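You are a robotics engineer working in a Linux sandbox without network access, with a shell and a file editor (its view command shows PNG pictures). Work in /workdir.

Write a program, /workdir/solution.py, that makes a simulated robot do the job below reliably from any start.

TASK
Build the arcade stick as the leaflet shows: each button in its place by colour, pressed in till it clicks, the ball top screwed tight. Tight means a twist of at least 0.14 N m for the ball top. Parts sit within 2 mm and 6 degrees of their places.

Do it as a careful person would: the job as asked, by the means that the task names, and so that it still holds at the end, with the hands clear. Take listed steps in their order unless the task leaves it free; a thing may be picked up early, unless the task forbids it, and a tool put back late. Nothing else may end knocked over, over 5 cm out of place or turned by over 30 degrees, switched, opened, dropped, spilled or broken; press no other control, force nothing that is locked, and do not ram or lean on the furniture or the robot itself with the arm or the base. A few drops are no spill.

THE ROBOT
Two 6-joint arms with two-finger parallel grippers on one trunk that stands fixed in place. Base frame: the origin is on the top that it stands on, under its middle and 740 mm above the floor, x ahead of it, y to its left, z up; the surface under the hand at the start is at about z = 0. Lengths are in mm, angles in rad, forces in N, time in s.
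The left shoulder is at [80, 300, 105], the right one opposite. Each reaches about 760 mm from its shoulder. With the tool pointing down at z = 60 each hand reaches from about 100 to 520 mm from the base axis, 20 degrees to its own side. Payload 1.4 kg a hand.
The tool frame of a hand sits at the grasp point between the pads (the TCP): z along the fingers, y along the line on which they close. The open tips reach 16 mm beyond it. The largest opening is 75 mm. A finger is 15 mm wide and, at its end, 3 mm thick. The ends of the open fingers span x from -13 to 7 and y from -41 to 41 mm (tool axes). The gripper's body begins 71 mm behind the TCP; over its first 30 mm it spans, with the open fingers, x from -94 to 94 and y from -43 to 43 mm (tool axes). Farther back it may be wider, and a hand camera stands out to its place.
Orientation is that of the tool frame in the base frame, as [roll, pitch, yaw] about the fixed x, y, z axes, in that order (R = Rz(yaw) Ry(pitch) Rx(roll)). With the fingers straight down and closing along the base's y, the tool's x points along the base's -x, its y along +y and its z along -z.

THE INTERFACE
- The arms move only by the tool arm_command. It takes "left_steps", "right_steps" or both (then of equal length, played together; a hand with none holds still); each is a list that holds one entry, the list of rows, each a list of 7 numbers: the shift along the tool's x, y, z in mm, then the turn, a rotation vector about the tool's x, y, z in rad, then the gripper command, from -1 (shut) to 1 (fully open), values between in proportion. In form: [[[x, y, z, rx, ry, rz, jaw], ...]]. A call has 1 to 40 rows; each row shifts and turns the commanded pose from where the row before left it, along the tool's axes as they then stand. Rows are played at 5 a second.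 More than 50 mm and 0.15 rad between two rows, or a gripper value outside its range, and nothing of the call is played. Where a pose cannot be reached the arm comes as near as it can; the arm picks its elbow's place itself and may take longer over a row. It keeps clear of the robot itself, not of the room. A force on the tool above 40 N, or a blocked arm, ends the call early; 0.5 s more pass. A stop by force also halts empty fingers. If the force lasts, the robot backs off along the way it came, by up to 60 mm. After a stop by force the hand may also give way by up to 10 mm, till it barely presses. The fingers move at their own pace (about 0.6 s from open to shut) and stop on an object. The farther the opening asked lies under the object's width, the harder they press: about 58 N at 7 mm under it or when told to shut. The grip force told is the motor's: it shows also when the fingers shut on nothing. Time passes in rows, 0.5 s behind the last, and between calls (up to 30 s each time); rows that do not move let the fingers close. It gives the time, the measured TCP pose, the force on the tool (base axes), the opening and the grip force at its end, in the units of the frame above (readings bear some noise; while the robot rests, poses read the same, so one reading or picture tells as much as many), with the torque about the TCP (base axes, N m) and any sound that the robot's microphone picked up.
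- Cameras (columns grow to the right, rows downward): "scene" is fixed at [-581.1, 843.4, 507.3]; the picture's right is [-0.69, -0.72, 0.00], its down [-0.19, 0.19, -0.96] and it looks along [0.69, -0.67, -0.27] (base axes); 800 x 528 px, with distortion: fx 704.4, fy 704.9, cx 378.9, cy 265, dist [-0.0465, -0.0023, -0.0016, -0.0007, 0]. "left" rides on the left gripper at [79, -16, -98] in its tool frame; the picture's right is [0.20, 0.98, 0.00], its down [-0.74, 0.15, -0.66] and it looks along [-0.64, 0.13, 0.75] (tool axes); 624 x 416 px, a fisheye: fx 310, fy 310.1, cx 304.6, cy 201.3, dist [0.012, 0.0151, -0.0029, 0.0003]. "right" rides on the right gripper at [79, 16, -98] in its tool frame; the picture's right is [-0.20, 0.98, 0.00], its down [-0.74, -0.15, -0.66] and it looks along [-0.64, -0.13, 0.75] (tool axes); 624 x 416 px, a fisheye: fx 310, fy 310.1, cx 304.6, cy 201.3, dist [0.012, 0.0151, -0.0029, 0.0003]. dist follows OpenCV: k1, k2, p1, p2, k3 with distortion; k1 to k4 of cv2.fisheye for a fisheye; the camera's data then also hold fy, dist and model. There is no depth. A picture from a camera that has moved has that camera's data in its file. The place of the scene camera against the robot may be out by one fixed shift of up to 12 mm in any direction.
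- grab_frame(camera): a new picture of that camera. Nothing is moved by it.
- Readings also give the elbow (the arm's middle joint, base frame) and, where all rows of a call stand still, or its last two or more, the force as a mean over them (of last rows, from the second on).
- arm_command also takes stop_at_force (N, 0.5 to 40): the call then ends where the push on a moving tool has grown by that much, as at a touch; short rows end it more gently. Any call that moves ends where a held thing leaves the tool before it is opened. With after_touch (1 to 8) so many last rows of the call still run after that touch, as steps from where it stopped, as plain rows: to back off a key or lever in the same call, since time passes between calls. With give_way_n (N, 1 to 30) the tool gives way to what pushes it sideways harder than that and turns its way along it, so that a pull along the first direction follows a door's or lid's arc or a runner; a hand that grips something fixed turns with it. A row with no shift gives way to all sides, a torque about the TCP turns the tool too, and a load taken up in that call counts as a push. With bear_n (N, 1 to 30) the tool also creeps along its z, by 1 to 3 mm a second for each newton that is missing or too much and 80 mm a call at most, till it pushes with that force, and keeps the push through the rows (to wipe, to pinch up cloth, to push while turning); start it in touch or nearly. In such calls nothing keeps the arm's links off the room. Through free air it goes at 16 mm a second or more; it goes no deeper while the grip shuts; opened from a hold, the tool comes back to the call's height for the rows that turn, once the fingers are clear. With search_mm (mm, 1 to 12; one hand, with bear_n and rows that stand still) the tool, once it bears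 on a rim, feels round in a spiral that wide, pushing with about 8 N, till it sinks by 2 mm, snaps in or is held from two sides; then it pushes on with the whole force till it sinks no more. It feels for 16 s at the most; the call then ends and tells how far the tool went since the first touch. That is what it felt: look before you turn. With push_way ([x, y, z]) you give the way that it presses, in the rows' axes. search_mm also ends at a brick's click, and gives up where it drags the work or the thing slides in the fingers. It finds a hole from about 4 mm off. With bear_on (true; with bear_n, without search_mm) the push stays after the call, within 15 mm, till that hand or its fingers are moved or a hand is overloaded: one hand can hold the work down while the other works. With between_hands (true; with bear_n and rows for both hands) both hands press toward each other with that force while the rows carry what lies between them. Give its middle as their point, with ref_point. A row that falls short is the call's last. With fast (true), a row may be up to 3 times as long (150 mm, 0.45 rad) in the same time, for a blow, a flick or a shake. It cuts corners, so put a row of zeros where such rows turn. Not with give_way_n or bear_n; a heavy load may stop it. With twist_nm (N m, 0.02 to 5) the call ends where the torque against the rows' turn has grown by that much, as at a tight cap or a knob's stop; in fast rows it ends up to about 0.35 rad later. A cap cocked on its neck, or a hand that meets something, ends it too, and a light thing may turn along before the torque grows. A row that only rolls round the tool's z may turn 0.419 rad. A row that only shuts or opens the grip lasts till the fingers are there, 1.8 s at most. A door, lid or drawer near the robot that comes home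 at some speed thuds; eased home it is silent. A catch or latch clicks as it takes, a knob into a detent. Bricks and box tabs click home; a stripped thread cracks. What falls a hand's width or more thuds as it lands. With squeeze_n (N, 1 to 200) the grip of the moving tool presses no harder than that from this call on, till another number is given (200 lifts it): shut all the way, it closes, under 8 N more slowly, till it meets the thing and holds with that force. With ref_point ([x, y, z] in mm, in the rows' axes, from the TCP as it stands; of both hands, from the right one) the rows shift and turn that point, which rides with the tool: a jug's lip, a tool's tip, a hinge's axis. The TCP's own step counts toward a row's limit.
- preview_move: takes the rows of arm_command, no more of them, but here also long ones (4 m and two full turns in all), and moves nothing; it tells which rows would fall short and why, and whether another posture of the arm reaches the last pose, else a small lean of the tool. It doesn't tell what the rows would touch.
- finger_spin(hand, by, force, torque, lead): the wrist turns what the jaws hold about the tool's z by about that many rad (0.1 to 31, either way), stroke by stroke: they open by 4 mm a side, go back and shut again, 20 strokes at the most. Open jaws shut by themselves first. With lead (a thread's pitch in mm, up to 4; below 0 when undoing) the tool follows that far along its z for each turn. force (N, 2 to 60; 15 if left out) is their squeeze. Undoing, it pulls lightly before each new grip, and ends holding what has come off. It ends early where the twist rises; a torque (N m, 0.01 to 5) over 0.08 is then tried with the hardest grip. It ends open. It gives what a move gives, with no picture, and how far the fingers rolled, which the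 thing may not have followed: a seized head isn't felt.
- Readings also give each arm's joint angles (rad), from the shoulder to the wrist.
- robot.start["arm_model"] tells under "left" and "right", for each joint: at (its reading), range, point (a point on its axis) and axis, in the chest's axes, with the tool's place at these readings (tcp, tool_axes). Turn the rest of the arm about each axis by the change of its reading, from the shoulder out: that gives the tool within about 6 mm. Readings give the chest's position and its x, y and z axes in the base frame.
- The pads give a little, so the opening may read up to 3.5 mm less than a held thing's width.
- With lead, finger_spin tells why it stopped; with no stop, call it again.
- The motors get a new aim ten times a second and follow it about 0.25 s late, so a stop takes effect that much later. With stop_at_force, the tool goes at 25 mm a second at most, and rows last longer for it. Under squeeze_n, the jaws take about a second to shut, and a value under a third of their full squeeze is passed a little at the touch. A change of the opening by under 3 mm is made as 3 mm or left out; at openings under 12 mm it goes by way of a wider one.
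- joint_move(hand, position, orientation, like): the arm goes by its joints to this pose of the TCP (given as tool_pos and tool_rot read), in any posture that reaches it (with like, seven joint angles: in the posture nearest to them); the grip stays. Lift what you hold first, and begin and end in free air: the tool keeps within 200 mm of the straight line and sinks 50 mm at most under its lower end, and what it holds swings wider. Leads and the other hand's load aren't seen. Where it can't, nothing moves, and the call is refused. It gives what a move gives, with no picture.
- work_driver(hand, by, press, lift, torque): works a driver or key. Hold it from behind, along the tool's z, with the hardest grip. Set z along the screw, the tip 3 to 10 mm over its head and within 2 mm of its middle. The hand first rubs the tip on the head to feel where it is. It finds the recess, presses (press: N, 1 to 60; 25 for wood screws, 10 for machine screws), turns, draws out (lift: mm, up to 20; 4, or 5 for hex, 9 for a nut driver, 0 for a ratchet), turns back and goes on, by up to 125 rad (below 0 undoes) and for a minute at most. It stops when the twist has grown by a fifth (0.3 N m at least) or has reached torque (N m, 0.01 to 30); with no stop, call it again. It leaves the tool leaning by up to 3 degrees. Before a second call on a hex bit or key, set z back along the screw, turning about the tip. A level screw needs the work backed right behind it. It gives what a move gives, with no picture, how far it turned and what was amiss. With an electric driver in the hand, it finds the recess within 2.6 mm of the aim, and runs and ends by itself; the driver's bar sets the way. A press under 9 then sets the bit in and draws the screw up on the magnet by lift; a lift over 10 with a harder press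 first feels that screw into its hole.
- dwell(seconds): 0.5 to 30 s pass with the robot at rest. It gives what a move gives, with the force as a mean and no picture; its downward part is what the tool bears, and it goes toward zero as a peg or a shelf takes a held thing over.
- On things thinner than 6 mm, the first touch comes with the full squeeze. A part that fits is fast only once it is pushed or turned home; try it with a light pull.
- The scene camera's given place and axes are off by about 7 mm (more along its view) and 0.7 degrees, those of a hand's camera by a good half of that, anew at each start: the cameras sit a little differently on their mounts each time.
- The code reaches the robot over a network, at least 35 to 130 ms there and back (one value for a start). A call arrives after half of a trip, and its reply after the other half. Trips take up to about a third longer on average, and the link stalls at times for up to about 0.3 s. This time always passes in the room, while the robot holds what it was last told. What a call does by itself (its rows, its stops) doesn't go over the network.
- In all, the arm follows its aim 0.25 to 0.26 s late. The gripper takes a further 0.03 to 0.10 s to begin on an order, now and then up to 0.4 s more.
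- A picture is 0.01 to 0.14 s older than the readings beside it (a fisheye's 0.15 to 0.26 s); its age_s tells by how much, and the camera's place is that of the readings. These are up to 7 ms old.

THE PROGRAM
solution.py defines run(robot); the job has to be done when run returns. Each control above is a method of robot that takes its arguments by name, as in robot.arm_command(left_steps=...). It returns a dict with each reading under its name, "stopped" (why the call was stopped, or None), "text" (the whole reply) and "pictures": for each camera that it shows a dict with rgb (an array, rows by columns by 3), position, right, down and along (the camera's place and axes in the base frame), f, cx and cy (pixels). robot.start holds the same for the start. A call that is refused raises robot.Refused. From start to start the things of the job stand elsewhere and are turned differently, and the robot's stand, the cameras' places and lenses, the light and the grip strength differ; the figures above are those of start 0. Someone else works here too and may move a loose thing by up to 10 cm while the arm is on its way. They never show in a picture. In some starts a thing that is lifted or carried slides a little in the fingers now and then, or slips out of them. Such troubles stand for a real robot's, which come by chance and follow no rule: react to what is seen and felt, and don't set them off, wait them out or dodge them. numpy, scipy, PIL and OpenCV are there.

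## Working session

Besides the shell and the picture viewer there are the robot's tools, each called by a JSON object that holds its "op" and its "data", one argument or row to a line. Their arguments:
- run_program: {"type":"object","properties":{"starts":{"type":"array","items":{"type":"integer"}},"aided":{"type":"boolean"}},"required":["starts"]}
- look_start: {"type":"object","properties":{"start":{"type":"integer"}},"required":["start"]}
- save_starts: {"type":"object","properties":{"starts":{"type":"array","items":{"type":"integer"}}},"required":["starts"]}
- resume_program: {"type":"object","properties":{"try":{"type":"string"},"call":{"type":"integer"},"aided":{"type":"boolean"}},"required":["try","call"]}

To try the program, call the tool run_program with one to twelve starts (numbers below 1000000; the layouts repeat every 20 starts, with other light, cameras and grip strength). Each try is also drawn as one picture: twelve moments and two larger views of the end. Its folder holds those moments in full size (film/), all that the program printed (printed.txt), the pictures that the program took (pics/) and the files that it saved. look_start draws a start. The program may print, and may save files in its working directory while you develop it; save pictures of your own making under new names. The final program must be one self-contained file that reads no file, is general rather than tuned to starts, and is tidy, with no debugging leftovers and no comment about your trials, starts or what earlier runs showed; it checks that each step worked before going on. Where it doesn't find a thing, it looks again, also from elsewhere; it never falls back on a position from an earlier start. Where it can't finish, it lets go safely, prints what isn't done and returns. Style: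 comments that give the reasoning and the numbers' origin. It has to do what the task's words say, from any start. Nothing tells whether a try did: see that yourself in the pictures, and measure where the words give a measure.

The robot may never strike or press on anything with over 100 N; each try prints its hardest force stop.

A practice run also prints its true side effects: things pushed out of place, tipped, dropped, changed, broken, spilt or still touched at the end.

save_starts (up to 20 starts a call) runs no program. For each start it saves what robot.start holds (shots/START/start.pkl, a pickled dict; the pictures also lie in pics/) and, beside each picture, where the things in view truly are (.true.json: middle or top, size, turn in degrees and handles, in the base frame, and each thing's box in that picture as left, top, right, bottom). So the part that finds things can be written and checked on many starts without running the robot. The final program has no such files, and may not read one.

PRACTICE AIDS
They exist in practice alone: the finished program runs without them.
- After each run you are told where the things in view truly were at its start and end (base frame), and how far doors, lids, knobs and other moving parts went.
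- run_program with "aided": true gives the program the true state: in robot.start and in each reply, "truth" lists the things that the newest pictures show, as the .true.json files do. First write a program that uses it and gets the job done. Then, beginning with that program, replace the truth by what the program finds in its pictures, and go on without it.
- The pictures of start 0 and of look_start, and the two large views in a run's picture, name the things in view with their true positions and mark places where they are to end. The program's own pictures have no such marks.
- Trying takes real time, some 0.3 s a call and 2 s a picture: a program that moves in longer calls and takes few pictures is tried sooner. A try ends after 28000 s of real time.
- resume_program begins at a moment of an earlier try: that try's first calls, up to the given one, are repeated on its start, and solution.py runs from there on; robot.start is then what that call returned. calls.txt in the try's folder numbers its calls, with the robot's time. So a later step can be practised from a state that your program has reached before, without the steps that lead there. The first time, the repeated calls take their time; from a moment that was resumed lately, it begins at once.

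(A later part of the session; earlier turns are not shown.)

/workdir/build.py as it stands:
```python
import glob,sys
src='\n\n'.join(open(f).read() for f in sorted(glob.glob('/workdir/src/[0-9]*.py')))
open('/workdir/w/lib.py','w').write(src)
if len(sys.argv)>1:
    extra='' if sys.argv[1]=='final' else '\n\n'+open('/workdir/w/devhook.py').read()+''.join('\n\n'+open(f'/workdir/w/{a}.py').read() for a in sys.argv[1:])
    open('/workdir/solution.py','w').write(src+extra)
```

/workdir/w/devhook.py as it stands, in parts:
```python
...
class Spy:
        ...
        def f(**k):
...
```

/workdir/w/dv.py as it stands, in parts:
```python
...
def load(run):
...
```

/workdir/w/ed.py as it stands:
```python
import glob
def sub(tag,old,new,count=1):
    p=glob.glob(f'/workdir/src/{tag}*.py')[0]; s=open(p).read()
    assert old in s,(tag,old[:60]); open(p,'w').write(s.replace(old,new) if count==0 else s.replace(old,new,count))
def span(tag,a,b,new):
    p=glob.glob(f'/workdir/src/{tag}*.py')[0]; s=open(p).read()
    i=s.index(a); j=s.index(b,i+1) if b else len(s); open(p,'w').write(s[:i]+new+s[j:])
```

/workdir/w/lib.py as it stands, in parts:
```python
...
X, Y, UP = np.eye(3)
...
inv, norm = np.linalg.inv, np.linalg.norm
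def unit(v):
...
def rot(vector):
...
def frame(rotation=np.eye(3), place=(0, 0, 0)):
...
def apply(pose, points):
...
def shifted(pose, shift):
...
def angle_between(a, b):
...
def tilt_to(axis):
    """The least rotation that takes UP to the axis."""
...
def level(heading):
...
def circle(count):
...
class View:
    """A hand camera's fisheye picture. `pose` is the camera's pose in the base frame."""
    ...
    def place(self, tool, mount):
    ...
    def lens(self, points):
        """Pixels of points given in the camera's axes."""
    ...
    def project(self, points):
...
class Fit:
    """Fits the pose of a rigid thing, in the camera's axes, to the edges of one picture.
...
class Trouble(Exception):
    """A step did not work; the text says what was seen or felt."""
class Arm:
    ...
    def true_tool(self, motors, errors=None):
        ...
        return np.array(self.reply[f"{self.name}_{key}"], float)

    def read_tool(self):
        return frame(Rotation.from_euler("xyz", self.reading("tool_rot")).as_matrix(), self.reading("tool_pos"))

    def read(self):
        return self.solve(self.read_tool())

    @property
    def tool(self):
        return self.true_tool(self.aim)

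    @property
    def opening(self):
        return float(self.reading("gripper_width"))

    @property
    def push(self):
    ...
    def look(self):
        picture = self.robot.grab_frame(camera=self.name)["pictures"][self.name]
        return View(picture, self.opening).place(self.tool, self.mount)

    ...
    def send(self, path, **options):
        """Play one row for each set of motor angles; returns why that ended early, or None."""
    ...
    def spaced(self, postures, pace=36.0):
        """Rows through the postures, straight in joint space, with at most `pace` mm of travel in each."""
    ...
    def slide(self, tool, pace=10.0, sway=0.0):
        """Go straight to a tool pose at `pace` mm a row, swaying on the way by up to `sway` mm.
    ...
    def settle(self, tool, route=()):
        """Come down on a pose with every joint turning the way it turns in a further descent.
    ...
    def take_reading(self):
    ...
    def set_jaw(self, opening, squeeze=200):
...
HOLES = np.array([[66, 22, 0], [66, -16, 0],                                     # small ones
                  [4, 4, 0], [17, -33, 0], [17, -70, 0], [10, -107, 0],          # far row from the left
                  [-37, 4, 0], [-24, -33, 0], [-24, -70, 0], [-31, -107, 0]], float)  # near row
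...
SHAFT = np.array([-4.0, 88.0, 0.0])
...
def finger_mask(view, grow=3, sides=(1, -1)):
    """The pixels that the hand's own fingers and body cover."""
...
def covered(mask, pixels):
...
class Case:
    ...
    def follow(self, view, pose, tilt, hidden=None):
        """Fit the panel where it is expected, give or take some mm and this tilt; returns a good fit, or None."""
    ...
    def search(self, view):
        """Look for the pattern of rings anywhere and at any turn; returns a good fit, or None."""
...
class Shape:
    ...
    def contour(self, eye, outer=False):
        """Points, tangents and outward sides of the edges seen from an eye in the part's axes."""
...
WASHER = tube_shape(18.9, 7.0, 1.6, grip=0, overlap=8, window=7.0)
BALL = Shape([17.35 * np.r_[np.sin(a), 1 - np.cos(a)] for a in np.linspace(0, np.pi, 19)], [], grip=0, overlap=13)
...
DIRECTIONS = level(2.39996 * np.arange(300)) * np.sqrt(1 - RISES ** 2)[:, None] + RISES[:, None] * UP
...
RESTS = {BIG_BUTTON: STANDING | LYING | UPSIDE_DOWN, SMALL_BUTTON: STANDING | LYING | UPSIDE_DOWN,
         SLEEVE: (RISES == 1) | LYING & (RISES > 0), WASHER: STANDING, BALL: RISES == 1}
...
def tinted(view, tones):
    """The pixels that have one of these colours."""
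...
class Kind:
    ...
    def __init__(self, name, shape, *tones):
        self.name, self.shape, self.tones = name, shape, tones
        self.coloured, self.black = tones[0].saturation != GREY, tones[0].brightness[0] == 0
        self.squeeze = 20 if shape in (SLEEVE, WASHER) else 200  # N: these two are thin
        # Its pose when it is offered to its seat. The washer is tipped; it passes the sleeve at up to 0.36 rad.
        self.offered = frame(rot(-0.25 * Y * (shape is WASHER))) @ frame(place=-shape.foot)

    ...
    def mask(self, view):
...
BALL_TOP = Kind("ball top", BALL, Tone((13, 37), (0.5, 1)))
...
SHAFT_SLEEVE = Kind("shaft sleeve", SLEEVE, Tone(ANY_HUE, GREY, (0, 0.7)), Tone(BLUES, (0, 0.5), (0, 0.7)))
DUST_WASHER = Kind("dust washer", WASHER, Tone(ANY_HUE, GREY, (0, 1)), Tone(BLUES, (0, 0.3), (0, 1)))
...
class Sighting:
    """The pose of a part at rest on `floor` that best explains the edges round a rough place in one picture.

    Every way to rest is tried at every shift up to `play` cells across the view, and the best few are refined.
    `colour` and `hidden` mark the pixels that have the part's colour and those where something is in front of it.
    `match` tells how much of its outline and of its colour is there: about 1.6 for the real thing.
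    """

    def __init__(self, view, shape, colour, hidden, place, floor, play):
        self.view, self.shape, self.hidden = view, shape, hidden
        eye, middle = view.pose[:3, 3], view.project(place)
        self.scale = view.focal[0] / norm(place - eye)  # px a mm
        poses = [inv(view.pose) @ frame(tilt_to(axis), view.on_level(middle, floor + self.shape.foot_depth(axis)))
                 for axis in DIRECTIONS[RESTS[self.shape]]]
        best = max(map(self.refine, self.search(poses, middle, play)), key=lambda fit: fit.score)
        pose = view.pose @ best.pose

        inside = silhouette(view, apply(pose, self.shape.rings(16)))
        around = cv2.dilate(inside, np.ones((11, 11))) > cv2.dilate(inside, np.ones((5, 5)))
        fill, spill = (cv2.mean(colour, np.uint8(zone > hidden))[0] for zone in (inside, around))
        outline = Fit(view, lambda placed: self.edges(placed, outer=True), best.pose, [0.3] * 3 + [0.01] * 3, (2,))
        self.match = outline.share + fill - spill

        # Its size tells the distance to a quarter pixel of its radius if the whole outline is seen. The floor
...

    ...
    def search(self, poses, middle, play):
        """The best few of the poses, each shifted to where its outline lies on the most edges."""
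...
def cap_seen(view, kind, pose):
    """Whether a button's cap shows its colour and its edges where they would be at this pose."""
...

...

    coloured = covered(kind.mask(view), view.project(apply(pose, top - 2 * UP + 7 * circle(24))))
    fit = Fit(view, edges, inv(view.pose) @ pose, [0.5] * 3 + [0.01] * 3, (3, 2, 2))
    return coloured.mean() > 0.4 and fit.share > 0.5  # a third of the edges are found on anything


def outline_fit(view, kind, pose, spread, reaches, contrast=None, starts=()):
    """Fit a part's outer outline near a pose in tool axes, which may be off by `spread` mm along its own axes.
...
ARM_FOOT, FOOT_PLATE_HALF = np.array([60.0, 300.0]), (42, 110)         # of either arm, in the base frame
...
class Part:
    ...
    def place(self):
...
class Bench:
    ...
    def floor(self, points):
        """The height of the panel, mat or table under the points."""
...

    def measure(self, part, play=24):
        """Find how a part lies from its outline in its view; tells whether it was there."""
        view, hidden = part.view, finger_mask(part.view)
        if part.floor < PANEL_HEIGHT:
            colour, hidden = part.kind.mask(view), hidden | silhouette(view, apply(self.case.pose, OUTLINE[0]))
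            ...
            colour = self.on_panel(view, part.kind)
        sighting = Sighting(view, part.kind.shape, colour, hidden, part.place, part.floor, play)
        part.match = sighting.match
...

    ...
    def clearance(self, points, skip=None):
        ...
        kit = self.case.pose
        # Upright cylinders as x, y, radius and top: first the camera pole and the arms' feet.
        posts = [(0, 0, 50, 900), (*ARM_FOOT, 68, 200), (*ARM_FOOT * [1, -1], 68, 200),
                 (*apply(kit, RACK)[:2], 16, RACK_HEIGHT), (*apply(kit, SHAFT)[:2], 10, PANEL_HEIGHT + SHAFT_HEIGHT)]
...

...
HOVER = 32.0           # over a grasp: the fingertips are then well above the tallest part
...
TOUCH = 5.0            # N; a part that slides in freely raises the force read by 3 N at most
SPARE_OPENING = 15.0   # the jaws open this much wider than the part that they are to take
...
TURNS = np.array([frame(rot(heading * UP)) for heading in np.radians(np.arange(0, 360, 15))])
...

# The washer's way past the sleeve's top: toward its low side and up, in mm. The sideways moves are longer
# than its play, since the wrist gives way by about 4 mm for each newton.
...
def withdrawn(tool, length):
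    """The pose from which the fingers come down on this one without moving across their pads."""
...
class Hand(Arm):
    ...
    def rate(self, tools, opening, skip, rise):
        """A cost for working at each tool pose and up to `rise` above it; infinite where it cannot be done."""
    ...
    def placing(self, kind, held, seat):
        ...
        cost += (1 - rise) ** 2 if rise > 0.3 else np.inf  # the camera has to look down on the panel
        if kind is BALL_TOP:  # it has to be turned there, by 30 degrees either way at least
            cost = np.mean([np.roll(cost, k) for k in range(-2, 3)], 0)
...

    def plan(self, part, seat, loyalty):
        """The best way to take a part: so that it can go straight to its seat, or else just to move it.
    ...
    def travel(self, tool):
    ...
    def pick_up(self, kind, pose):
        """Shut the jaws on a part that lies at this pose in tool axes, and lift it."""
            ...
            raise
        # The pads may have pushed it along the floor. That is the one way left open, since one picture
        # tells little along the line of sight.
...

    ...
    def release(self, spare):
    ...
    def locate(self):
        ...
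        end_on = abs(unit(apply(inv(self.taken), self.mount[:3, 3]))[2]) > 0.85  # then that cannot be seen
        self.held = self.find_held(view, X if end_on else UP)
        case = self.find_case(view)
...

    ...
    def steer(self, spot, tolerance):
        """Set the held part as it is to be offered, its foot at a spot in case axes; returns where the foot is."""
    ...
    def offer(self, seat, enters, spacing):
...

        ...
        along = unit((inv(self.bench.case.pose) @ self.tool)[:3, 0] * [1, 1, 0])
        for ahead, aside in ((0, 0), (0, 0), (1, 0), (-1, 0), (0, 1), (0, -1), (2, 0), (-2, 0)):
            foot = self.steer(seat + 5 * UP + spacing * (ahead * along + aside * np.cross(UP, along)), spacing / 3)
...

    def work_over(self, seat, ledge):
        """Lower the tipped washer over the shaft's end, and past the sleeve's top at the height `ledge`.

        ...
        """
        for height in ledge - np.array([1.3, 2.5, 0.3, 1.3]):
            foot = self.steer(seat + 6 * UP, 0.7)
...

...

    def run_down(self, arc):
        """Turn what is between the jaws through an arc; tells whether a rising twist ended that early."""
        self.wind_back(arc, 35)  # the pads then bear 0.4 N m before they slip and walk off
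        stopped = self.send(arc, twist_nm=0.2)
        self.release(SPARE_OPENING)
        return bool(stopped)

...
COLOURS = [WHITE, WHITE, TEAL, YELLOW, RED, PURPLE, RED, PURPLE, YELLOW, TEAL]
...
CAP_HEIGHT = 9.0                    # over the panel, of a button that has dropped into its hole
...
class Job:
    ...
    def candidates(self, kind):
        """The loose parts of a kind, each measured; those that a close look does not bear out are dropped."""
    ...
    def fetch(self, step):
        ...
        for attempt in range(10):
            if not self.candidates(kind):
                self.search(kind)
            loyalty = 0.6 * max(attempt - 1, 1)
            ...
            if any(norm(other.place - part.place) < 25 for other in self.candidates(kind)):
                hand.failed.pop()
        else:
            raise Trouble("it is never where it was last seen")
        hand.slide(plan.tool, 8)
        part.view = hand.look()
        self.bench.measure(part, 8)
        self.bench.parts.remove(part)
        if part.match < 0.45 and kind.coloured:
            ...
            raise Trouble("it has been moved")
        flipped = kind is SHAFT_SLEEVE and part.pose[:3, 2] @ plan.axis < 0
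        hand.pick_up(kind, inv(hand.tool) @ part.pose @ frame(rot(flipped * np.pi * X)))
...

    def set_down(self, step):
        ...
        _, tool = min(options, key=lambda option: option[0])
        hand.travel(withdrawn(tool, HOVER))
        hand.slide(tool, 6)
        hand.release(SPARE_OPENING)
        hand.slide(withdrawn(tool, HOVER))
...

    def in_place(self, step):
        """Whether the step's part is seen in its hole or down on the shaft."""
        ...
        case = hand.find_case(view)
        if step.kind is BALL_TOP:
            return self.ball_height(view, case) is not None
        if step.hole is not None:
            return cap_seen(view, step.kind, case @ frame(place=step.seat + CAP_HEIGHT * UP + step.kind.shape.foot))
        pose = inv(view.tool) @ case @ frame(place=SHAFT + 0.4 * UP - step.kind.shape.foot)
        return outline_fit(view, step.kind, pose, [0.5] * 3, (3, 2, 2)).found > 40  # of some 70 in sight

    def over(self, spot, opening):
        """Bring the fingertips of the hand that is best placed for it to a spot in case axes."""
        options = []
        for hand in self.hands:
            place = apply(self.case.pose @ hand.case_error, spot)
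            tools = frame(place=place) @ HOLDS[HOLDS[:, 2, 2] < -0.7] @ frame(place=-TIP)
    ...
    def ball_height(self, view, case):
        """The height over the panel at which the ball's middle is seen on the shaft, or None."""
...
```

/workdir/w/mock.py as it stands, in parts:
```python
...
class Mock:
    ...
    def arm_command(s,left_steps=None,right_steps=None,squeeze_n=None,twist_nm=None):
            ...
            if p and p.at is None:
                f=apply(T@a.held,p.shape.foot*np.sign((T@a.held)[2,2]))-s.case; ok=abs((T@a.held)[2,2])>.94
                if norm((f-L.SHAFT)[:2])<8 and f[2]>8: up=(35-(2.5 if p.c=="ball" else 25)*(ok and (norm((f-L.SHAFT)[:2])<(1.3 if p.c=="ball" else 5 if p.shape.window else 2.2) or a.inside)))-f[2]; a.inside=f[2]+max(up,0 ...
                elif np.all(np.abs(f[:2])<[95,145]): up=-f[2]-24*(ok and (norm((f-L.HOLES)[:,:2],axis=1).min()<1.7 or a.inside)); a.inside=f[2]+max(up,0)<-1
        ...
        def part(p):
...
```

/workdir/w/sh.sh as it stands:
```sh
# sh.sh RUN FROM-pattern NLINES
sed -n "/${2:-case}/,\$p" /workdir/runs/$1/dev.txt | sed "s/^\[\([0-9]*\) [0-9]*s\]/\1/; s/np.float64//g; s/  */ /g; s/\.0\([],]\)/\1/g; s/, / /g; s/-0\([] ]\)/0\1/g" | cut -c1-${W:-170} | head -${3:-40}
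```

View /workdir/start0/pics/000_scene.png

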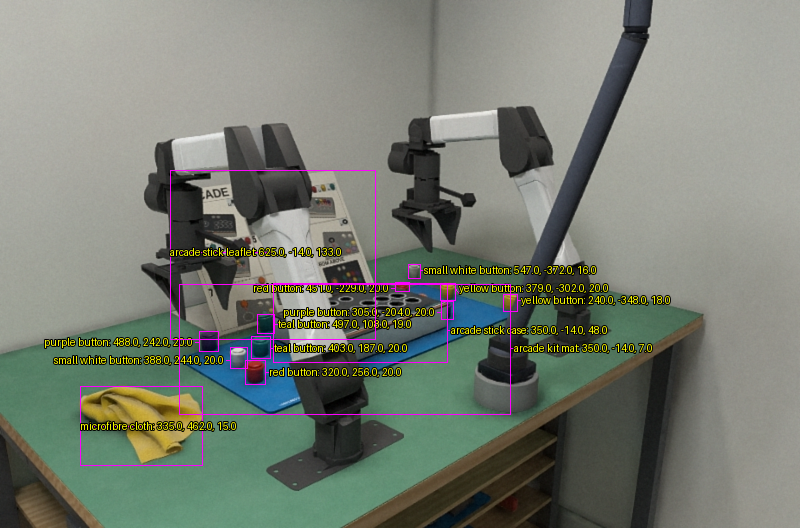

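```bash
cd /workdir/w && cat > e1.py <<'E'
from ed import *
# pictures are placed where the arm reads itself
sub('30','''        return View(picture, self.opening).place(self.tool, self.mount)''','''        return View(picture, self.opening).place(self.true_tool(self.read()), self.mount)''')
# pole
sub('60','''first the camera pole and the arms' feet.
        posts = [(0, 0, 50, 900), (*ARM_FOOT''','''first the camera pole, which leans back, and the arms' feet.
        posts = [(0, 0, 50, 900), (-80, 0, 85, 900), (*ARM_FOOT''')
# close look keeps the known way to rest
sub('60','''    def measure(self, part, play=24):
        """Find how a part lies from its outline in its view; tells whether it was there."""
        view, hidden = part.view, finger_mask(part.view)
''','''    def measure(self, part, known=False):
        """Find how a part lies from its outline in its view, or refine what is known; tells whether it was there."""
        view, hidden, shape = part.view, finger_mask(part.view), part.kind.shape
        axes, play = ([part.pose[:3, 2]], 8) if known else (DIRECTIONS[RESTS[shape]], 24)
''')
sub('60','Sighting(view, part.kind.shape, colour, hidden, part.place, part.floor, play)','Sighting(view, shape, colour, hidden, part.place, part.floor, axes, play)')
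sub('50','place, floor, play):','place, floor, axes, play):')
sub('50','for axis in DIRECTIONS[RESTS[self.shape]]]','for axis in axes]')
sub('50','Every way to rest is tried at','Each of `axes` is tried at')
sub('80','''        part.view = hand.look()
        self.bench.measure(part, 8)
''','''        part.view, part.pose = hand.look(), frame(tilt_to(plan.axis), part.place)
        self.bench.measure(part, known=True)
''')
span('80','        flipped = kind is SHAFT_SLEEVE','        hand.failed.pop()\n        return plan.direct','''        hand.pick_up(kind, inv(part.view.tool) @ part.pose)
''')
sub('80','''            if not self.candidates(kind):
                self.search(kind)''','''            if attempt < 3 and not self.candidates(kind):
                self.search(kind)''')
sub('80','''        hand.travel(withdrawn(tool, HOVER))
        hand.slide(tool, 6)
''','''        hand.failed.append(tool)
        hand.travel(withdrawn(tool, HOVER))
        hand.slide(tool, 6)
        hand.failed.pop()
''')
# held part
span('70','        # The pads may have pushed it along the floor.','    @property\n    def loaded','''        # The pads may have pushed it along the floor. That is the one way left open, since one picture tells
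        # little along the line of sight, unless the part is wide and plain enough for its size to tell.
        lying = abs((self.tool @ pose)[2, 2]) < 0.7
        way = X + UP if kind in (DUST_WASHER, BALL_TOP) else UP if lying else X
        self.taken = self.held
        self.taken = self.held = self.find_held(self.look(), way, differing)

    def find_held(self, view, way, contrast=None):
        """The held part's pose in tool axes, if it has moved mainly this way (in its own axes) since it was taken."""
        starts = [np.r_[shift * unit(way), 0, 0, 0] for shift in (-8, -4, 4, 8)]
        if self.kind is DUST_WASHER:
            starts += [np.r_[0, 0, 0, swing * Y] for swing in (-0.6, -0.3, 0.3, 0.6)]
        return outline_fit(view, self.kind, self.taken, np.maximum(3 * way, 0.25), (5, 4, 3, 2, 2), contrast, starts).held

''')
sub('70','''        self.held = self.find_held(view, X if end_on else UP)''','''        self.held = self.find_held(view, X + UP if self.kind is DUST_WASHER else X if end_on else UP)''')
span('70','        for ahead, aside in ((0, 0), (0, 0)','    def work_over','''        around = ((0, 0), (0, 0), (1, 0), (-1, 0), (0, 1), (0, -1), (2, 0), (-2, 0))
        for attempt, (ahead, aside) in enumerate(around, 1):
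            foot = self.steer(seat + 5 * UP + spacing * (ahead * along + aside * np.cross(UP, along)), spacing / 3)
            top = self.tool
            if enters(foot[2] - seat[2]):
                return
            sunk = seat[2] - self.foot()[2] - 0.5
            if sunk > 5:  # it is in, and has only rubbed on the way
                return
            sight, most = unit(self.held[:3, 3] - self.mount[:3, 3]), 5 / attempt ** 2
            self.taken = shifted(self.held, sight * np.clip(sunk, -most, most) / (self.tool[2, :3] @ sight))
            self.slide(top)
            self.settle(top)
        raise Trouble("it does not go into its place")

''')
span('70','        for height in ledge - np.array','    def run_down','''        for height in ledge - np.array([0.3, 1.8, -1, 0.3]):
            foot = self.steer(seat + 7 * UP, 0.8)
            top, idle, washer = self.tool, self.push, self.tool @ self.held
            downhill = unit(washer[:3, 2] * [1, 1, 0])
            pivot = apply(washer, WASHER.foot - WASHER.window * X)
            for out, up, swing in WASHER_WAY:
                shift = out * downhill + (height + up - foot[2]) * UP
                self.slide(frame(rot(swing * np.cross(downhill, UP)), pivot + shift) @ shifted(top, -pivot), 2 + 25 * swing)
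                if self.push - idle > TOUCH and not swing:
                    break
            if self.foot()[2] < ledge - 6:
                return
            self.slide(shifted(self.tool, (top[2, 3] - self.tool[2, 3]) * UP), 4)
            if angle_between(self.taken[:3, 2], self.held[:3, 2]) > 0.3:
                raise Trouble("it has swung round in the fingers")
            self.settle(top)
        raise Trouble("it does not pass the sleeve")

    def wind_back(self, arc, squeeze):
        """Swing the open jaws back to the first of an arc's postures, and grip."""
        self.play(self.spaced(arc[np.argmin(norm(arc - self.aim, axis=1))::-1], 45))
        self.take_reading()  # the hand creeps off by up to a millimetre with each stroke
        self.play([arc[0]])
        self.set_jaw(0, squeeze)

''')
sub('70','''        stopped = self.send(arc, twist_nm=0.2)
        self.release(SPARE_OPENING)''','''        stopped = self.send(arc, twist_nm=0.2)
        self.set_jaw(2 * BALL.radius + SPARE_OPENING)''')
sub('70','''        self.release(SPARE_OPENING)
        return tight''','''        self.set_jaw(2 * BALL.radius + SPARE_OPENING)
        return tight''')
span('70',"# The washer's way past","\nPlan =",'''# The washer's way past the sleeve's top: mm toward its low side, mm up, and how far it is swung back to level.
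# The sideways moves are longer than its play, since the wrist gives way by about 4 mm for each newton.
WASHER_WAY = ((1.2, 4.5, 0), (4, 3.5, 0), (4, 0, 0), (-5, 0, 0), (-5, -2, 0.4), (-2, -7, 0.4), (0, -9, 0.4))
''')
sub('50','''The washer is tipped; it passes the sleeve at up to 0.36 rad.
        self.offered = frame(rot(-0.25 * Y''','''The washer is tipped, so that one side of its hole leads.
        self.offered = frame(rot(-0.5 * Y''')
E
python3 e1.py && cd .. && python3 build.py trace && cd w && cat > t2.py <<'E'
from dv import *; from lib import *
import os,collections
out=collections.defaultdict(list)
for run in sorted(r for r in os.listdir('../runs') if r[:3] in('018','015','016','017')):
    try: D=load(run)
    except Exception as e: continue
    c=Case(); c.pose=D['case']
    for v in D['views']:
        if 'in_place' in v['where'] and v['tag'][1] is not None:
            V=view(v); h=v['tag'][1]; c.filled=set(range(h)); f=c.follow(V,c.pose,0.003,finger_mask(V)); kind=COLOURS[h]
            if not f: continue
            T=[t for t in v['truth'] or [] if kind.name in t['name'] and norm(np.array(t['centre'])-apply(c.pose,HOLES[h]-7*UP))<12]
            if not T: continue
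            pose=f.case@frame(place=HOLES[h]+CAP_HEIGHT*UP+kind.shape.foot); top=-kind.shape.foot
            px=V.project(apply(pose,top-2*UP+7*circle(24)))
            hidden=finger_mask(V)
            def edges(placed):
                points, tangents, facing = kind.shape.contour(inv(placed)[:3, 3])
                use = (points[:, 2] > top[2] - 7) & ~covered(hidden, V.lens(apply(placed, points)))
                return points[use], tangents[use], facing[use], differing
            fit = Fit(V, edges, inv(V.pose) @ pose, [0.5] * 3 + [0.01] * 3, (3, 2, 2))
            out[kind.name].append([covered(kind.mask(V),px).mean(),fit.share]+[np.median(t[tuple(np.round(px).astype(int).T[::-1])]) for t in V.tones])
for k,a in out.items(): print(k,len(a)); print(np.percentile(a,[0,10,50,90,100],axis=0).T)
E
python3 t2.py
```

```text
white button 22
[[  1.     1.     1.     1.     1.  ]
 [  0.71   0.71   0.75   0.8    0.82]
 [ 12.58  22.06  72.02 221.81 346.3 ]
 [  0.01   0.01   0.03   0.07   0.09]
 [  1.05   1.07   1.51   1.71   1.73]]
teal button 21
[[  1.     1.     1.     1.     1.  ]
 [  0.58   0.67   0.75   0.85   0.87]
 [180.04 181.91 184.02 185.41 186.18]
 [  0.62   0.63   0.67   0.69   0.69]
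 [  0.79   0.82   0.9    0.95   1.05]]
yellow button 22
[[ 0.88  1.    1.    1.    1.  ]
 [ 0.7   0.73  0.79  0.85  0.89]
 [44.48 45.07 46.02 47.95 48.83]
 [ 0.68  0.7   0.72  0.76  0.8 ]
 [ 1.04  1.05  1.11  1.22  1.25]]
red button 22
[[  1.     1.     1.     1.     1.  ]
 [  0.62   0.71   0.8    0.86   0.92]
 [  0.67   0.81   1.41   1.86 358.89]
 [  0.56   0.6    0.71   0.77   0.79]
 [  0.69   0.78   1.03   1.26   1.38]]
purple button 24
[[  0.     0.91   1.     1.     1.  ]
 [  0.54   0.66   0.76   0.82   0.84]
 [261.62 263.43 267.14 271.26 273.92]
 [  0.25   0.39   0.53   0.55   0.55]
 [  0.62   0.64   0.86   1.04   1.15]]
```

```bash
cd /workdir/w && cat > e2.py <<'E'
from ed import *
sub('70','shifted(top, -pivot), 2 + 25 * swing)','shifted(top, -pivot), 3)')
sub('70','''        if kind is BALL_TOP:  # it has to be turned''','''        if kind is DUST_WASHER:  # it ends level, half way down the shaft
            cost += self.rate(frame(place=foot - 20 * UP) @ TURNS @ inv(held), 2 * WASHER.radius + 8, foot, 28)
        if kind is BALL_TOP:  # it has to be turned''')
sub('50','''    coloured = covered(kind.mask(view), view''','''    # The glossy cap may mirror a lamp, which takes half its saturation.
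    tones = [tone._replace(saturation=(tone.saturation[0] / 2, tone.saturation[1])) for tone in kind.tones]
    coloured = covered(tinted(view, tones), view''')
sub('50','fit.share > 0.5  # a third','fit.share > 0.45  # a third')
span('80','        if step.kind is BALL_TOP:\n            return self.ball_height','    def over','''        if step.kind is BALL_TOP:
            seen = self.ball_height(view, case) is not None
        elif step.hole is not None:
            seen = cap_seen(view, step.kind, case @ frame(place=step.seat + CAP_HEIGHT * UP + step.kind.shape.foot))
        else:
            pose = inv(view.tool) @ case @ frame(place=SHAFT + 0.4 * UP - step.kind.shape.foot)
            seen = outline_fit(view, step.kind, pose, [0.5] * 3, (3, 2, 2)).found > 40  # of some 70 in sight
        if not seen:
            hand.failed.append(hand.tool)  # so that the next look is from elsewhere
        return seen

''')
E
python3 e2.py; sed -i 's/ok=abs((T@a.held)\[2,2\])>.94/ok=abs((T@a.held)[2,2])>(.8 if p.shape.window else .94)/; s/(2.5 if p.c=="ball" else 25)/(3.5 if p.c=="ball" else 25)/' mock.py; cat m.sh; cat shaft.py; cd ..; python3 build.py trace; (sh w/m.sh 3 &  sh w/m.sh 10; wait) 2>&1 | tail; W=130 sh w/sh.sh m3 "= dust" 24
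```

```text
export OMP_NUM_THREADS=1 OPENBLAS_NUM_THREADS=1
cd /workdir/w; timeout 550 python3 mock.py "$@" 2>&1 | tail -${N:-8}
STEPS[:]=STEPS[10:]
The arcade stick is built.
MOCK 10 undone [] sim 754s pics 139 cpu 62s
The arcade stick is built.
MOCK 3 undone [] sim 704s pics 129 cpu 64s
301 ===== dust washer None t 416.2
301 travel L [198 158 53] pitch 0.10 roll 0.00 j6 0.0 slack 0.55
303 meas dust v303 d154 True 1.57 [200 156 12] tilt 1/0 err [0.6 -0.1 -0.2]
305 meas dust v305 d130 True 1.54 [200 156 12] tilt 0/0 err [0.9 -0.2 -0.2]
308 grip 37.4 moved [0.8 0 -0.9] 0.69 [-3.2 0 10.1] [-0.09 0 -1] F [0 0 0]
308 insert
308 travel L [294 29 109] pitch 0.59 roll -0.00 j6 0.1 slack 0.91
310 loc 0.71 foot [-0.4 0.7 11.1] slid [0.1 0 -0.1] tilt 29/28 err [1.4 0.1 -0.5] Fz 0.0
312 loc 0.65 foot [-0.2 -1 6.4] slid [0.2 0 -0.2] tilt 29/28 err [1.5 0.1 -0.5] Fz 0.0
314 loc 0.66 foot [0.2 0.6 7.2] slid [0 0 0] tilt 29/28 err [1.3 0.1 -0.5] Fz 0.0
315 wo 0.0 [-5.8 89.7 31.1] 28
316 wo 0.0 [-7.4 91.9 30.3] 28
317 wo 0.0 [-7.7 91.7 26.6] 28
318 wo 0.0 [-1.3 85.8 26.3] 28
320 wo 0.0 [ 0.1 84.1 21.9] 5
321 wo 0.0 [-2.5 86.9 16.8] 5
322 wo 0.0 [-3.5 88. 14.6] 5
323 loc 0.71 foot [1.5 0.4 -22] slid [0 0 0] tilt 6/5 err [1 0 -0.8] Fz 0.0
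325 travel L [295 28 130] pitch 0.30 roll 0.00 j6 0.1 slack 0.44
327 in_place True [-4. 88. 1.2]
327 ===== ball top None t 453.6
327 meas ball v130 d181 True 1.92 [322 -254 21] tilt 1/0 err [0.4 0.1 0.2]
328 travel R [321 -251 55] pitch 0.20 roll 0.00 j6 -1.4 slack 0.57
330 meas ball v330 d155 True 1.95 [322 -254 21] tilt 4/0 err [-0.2 0.5 0.1]
```

```bash
cd /workdir && python3 build.py trace shaft
```

```text
(no output)
```

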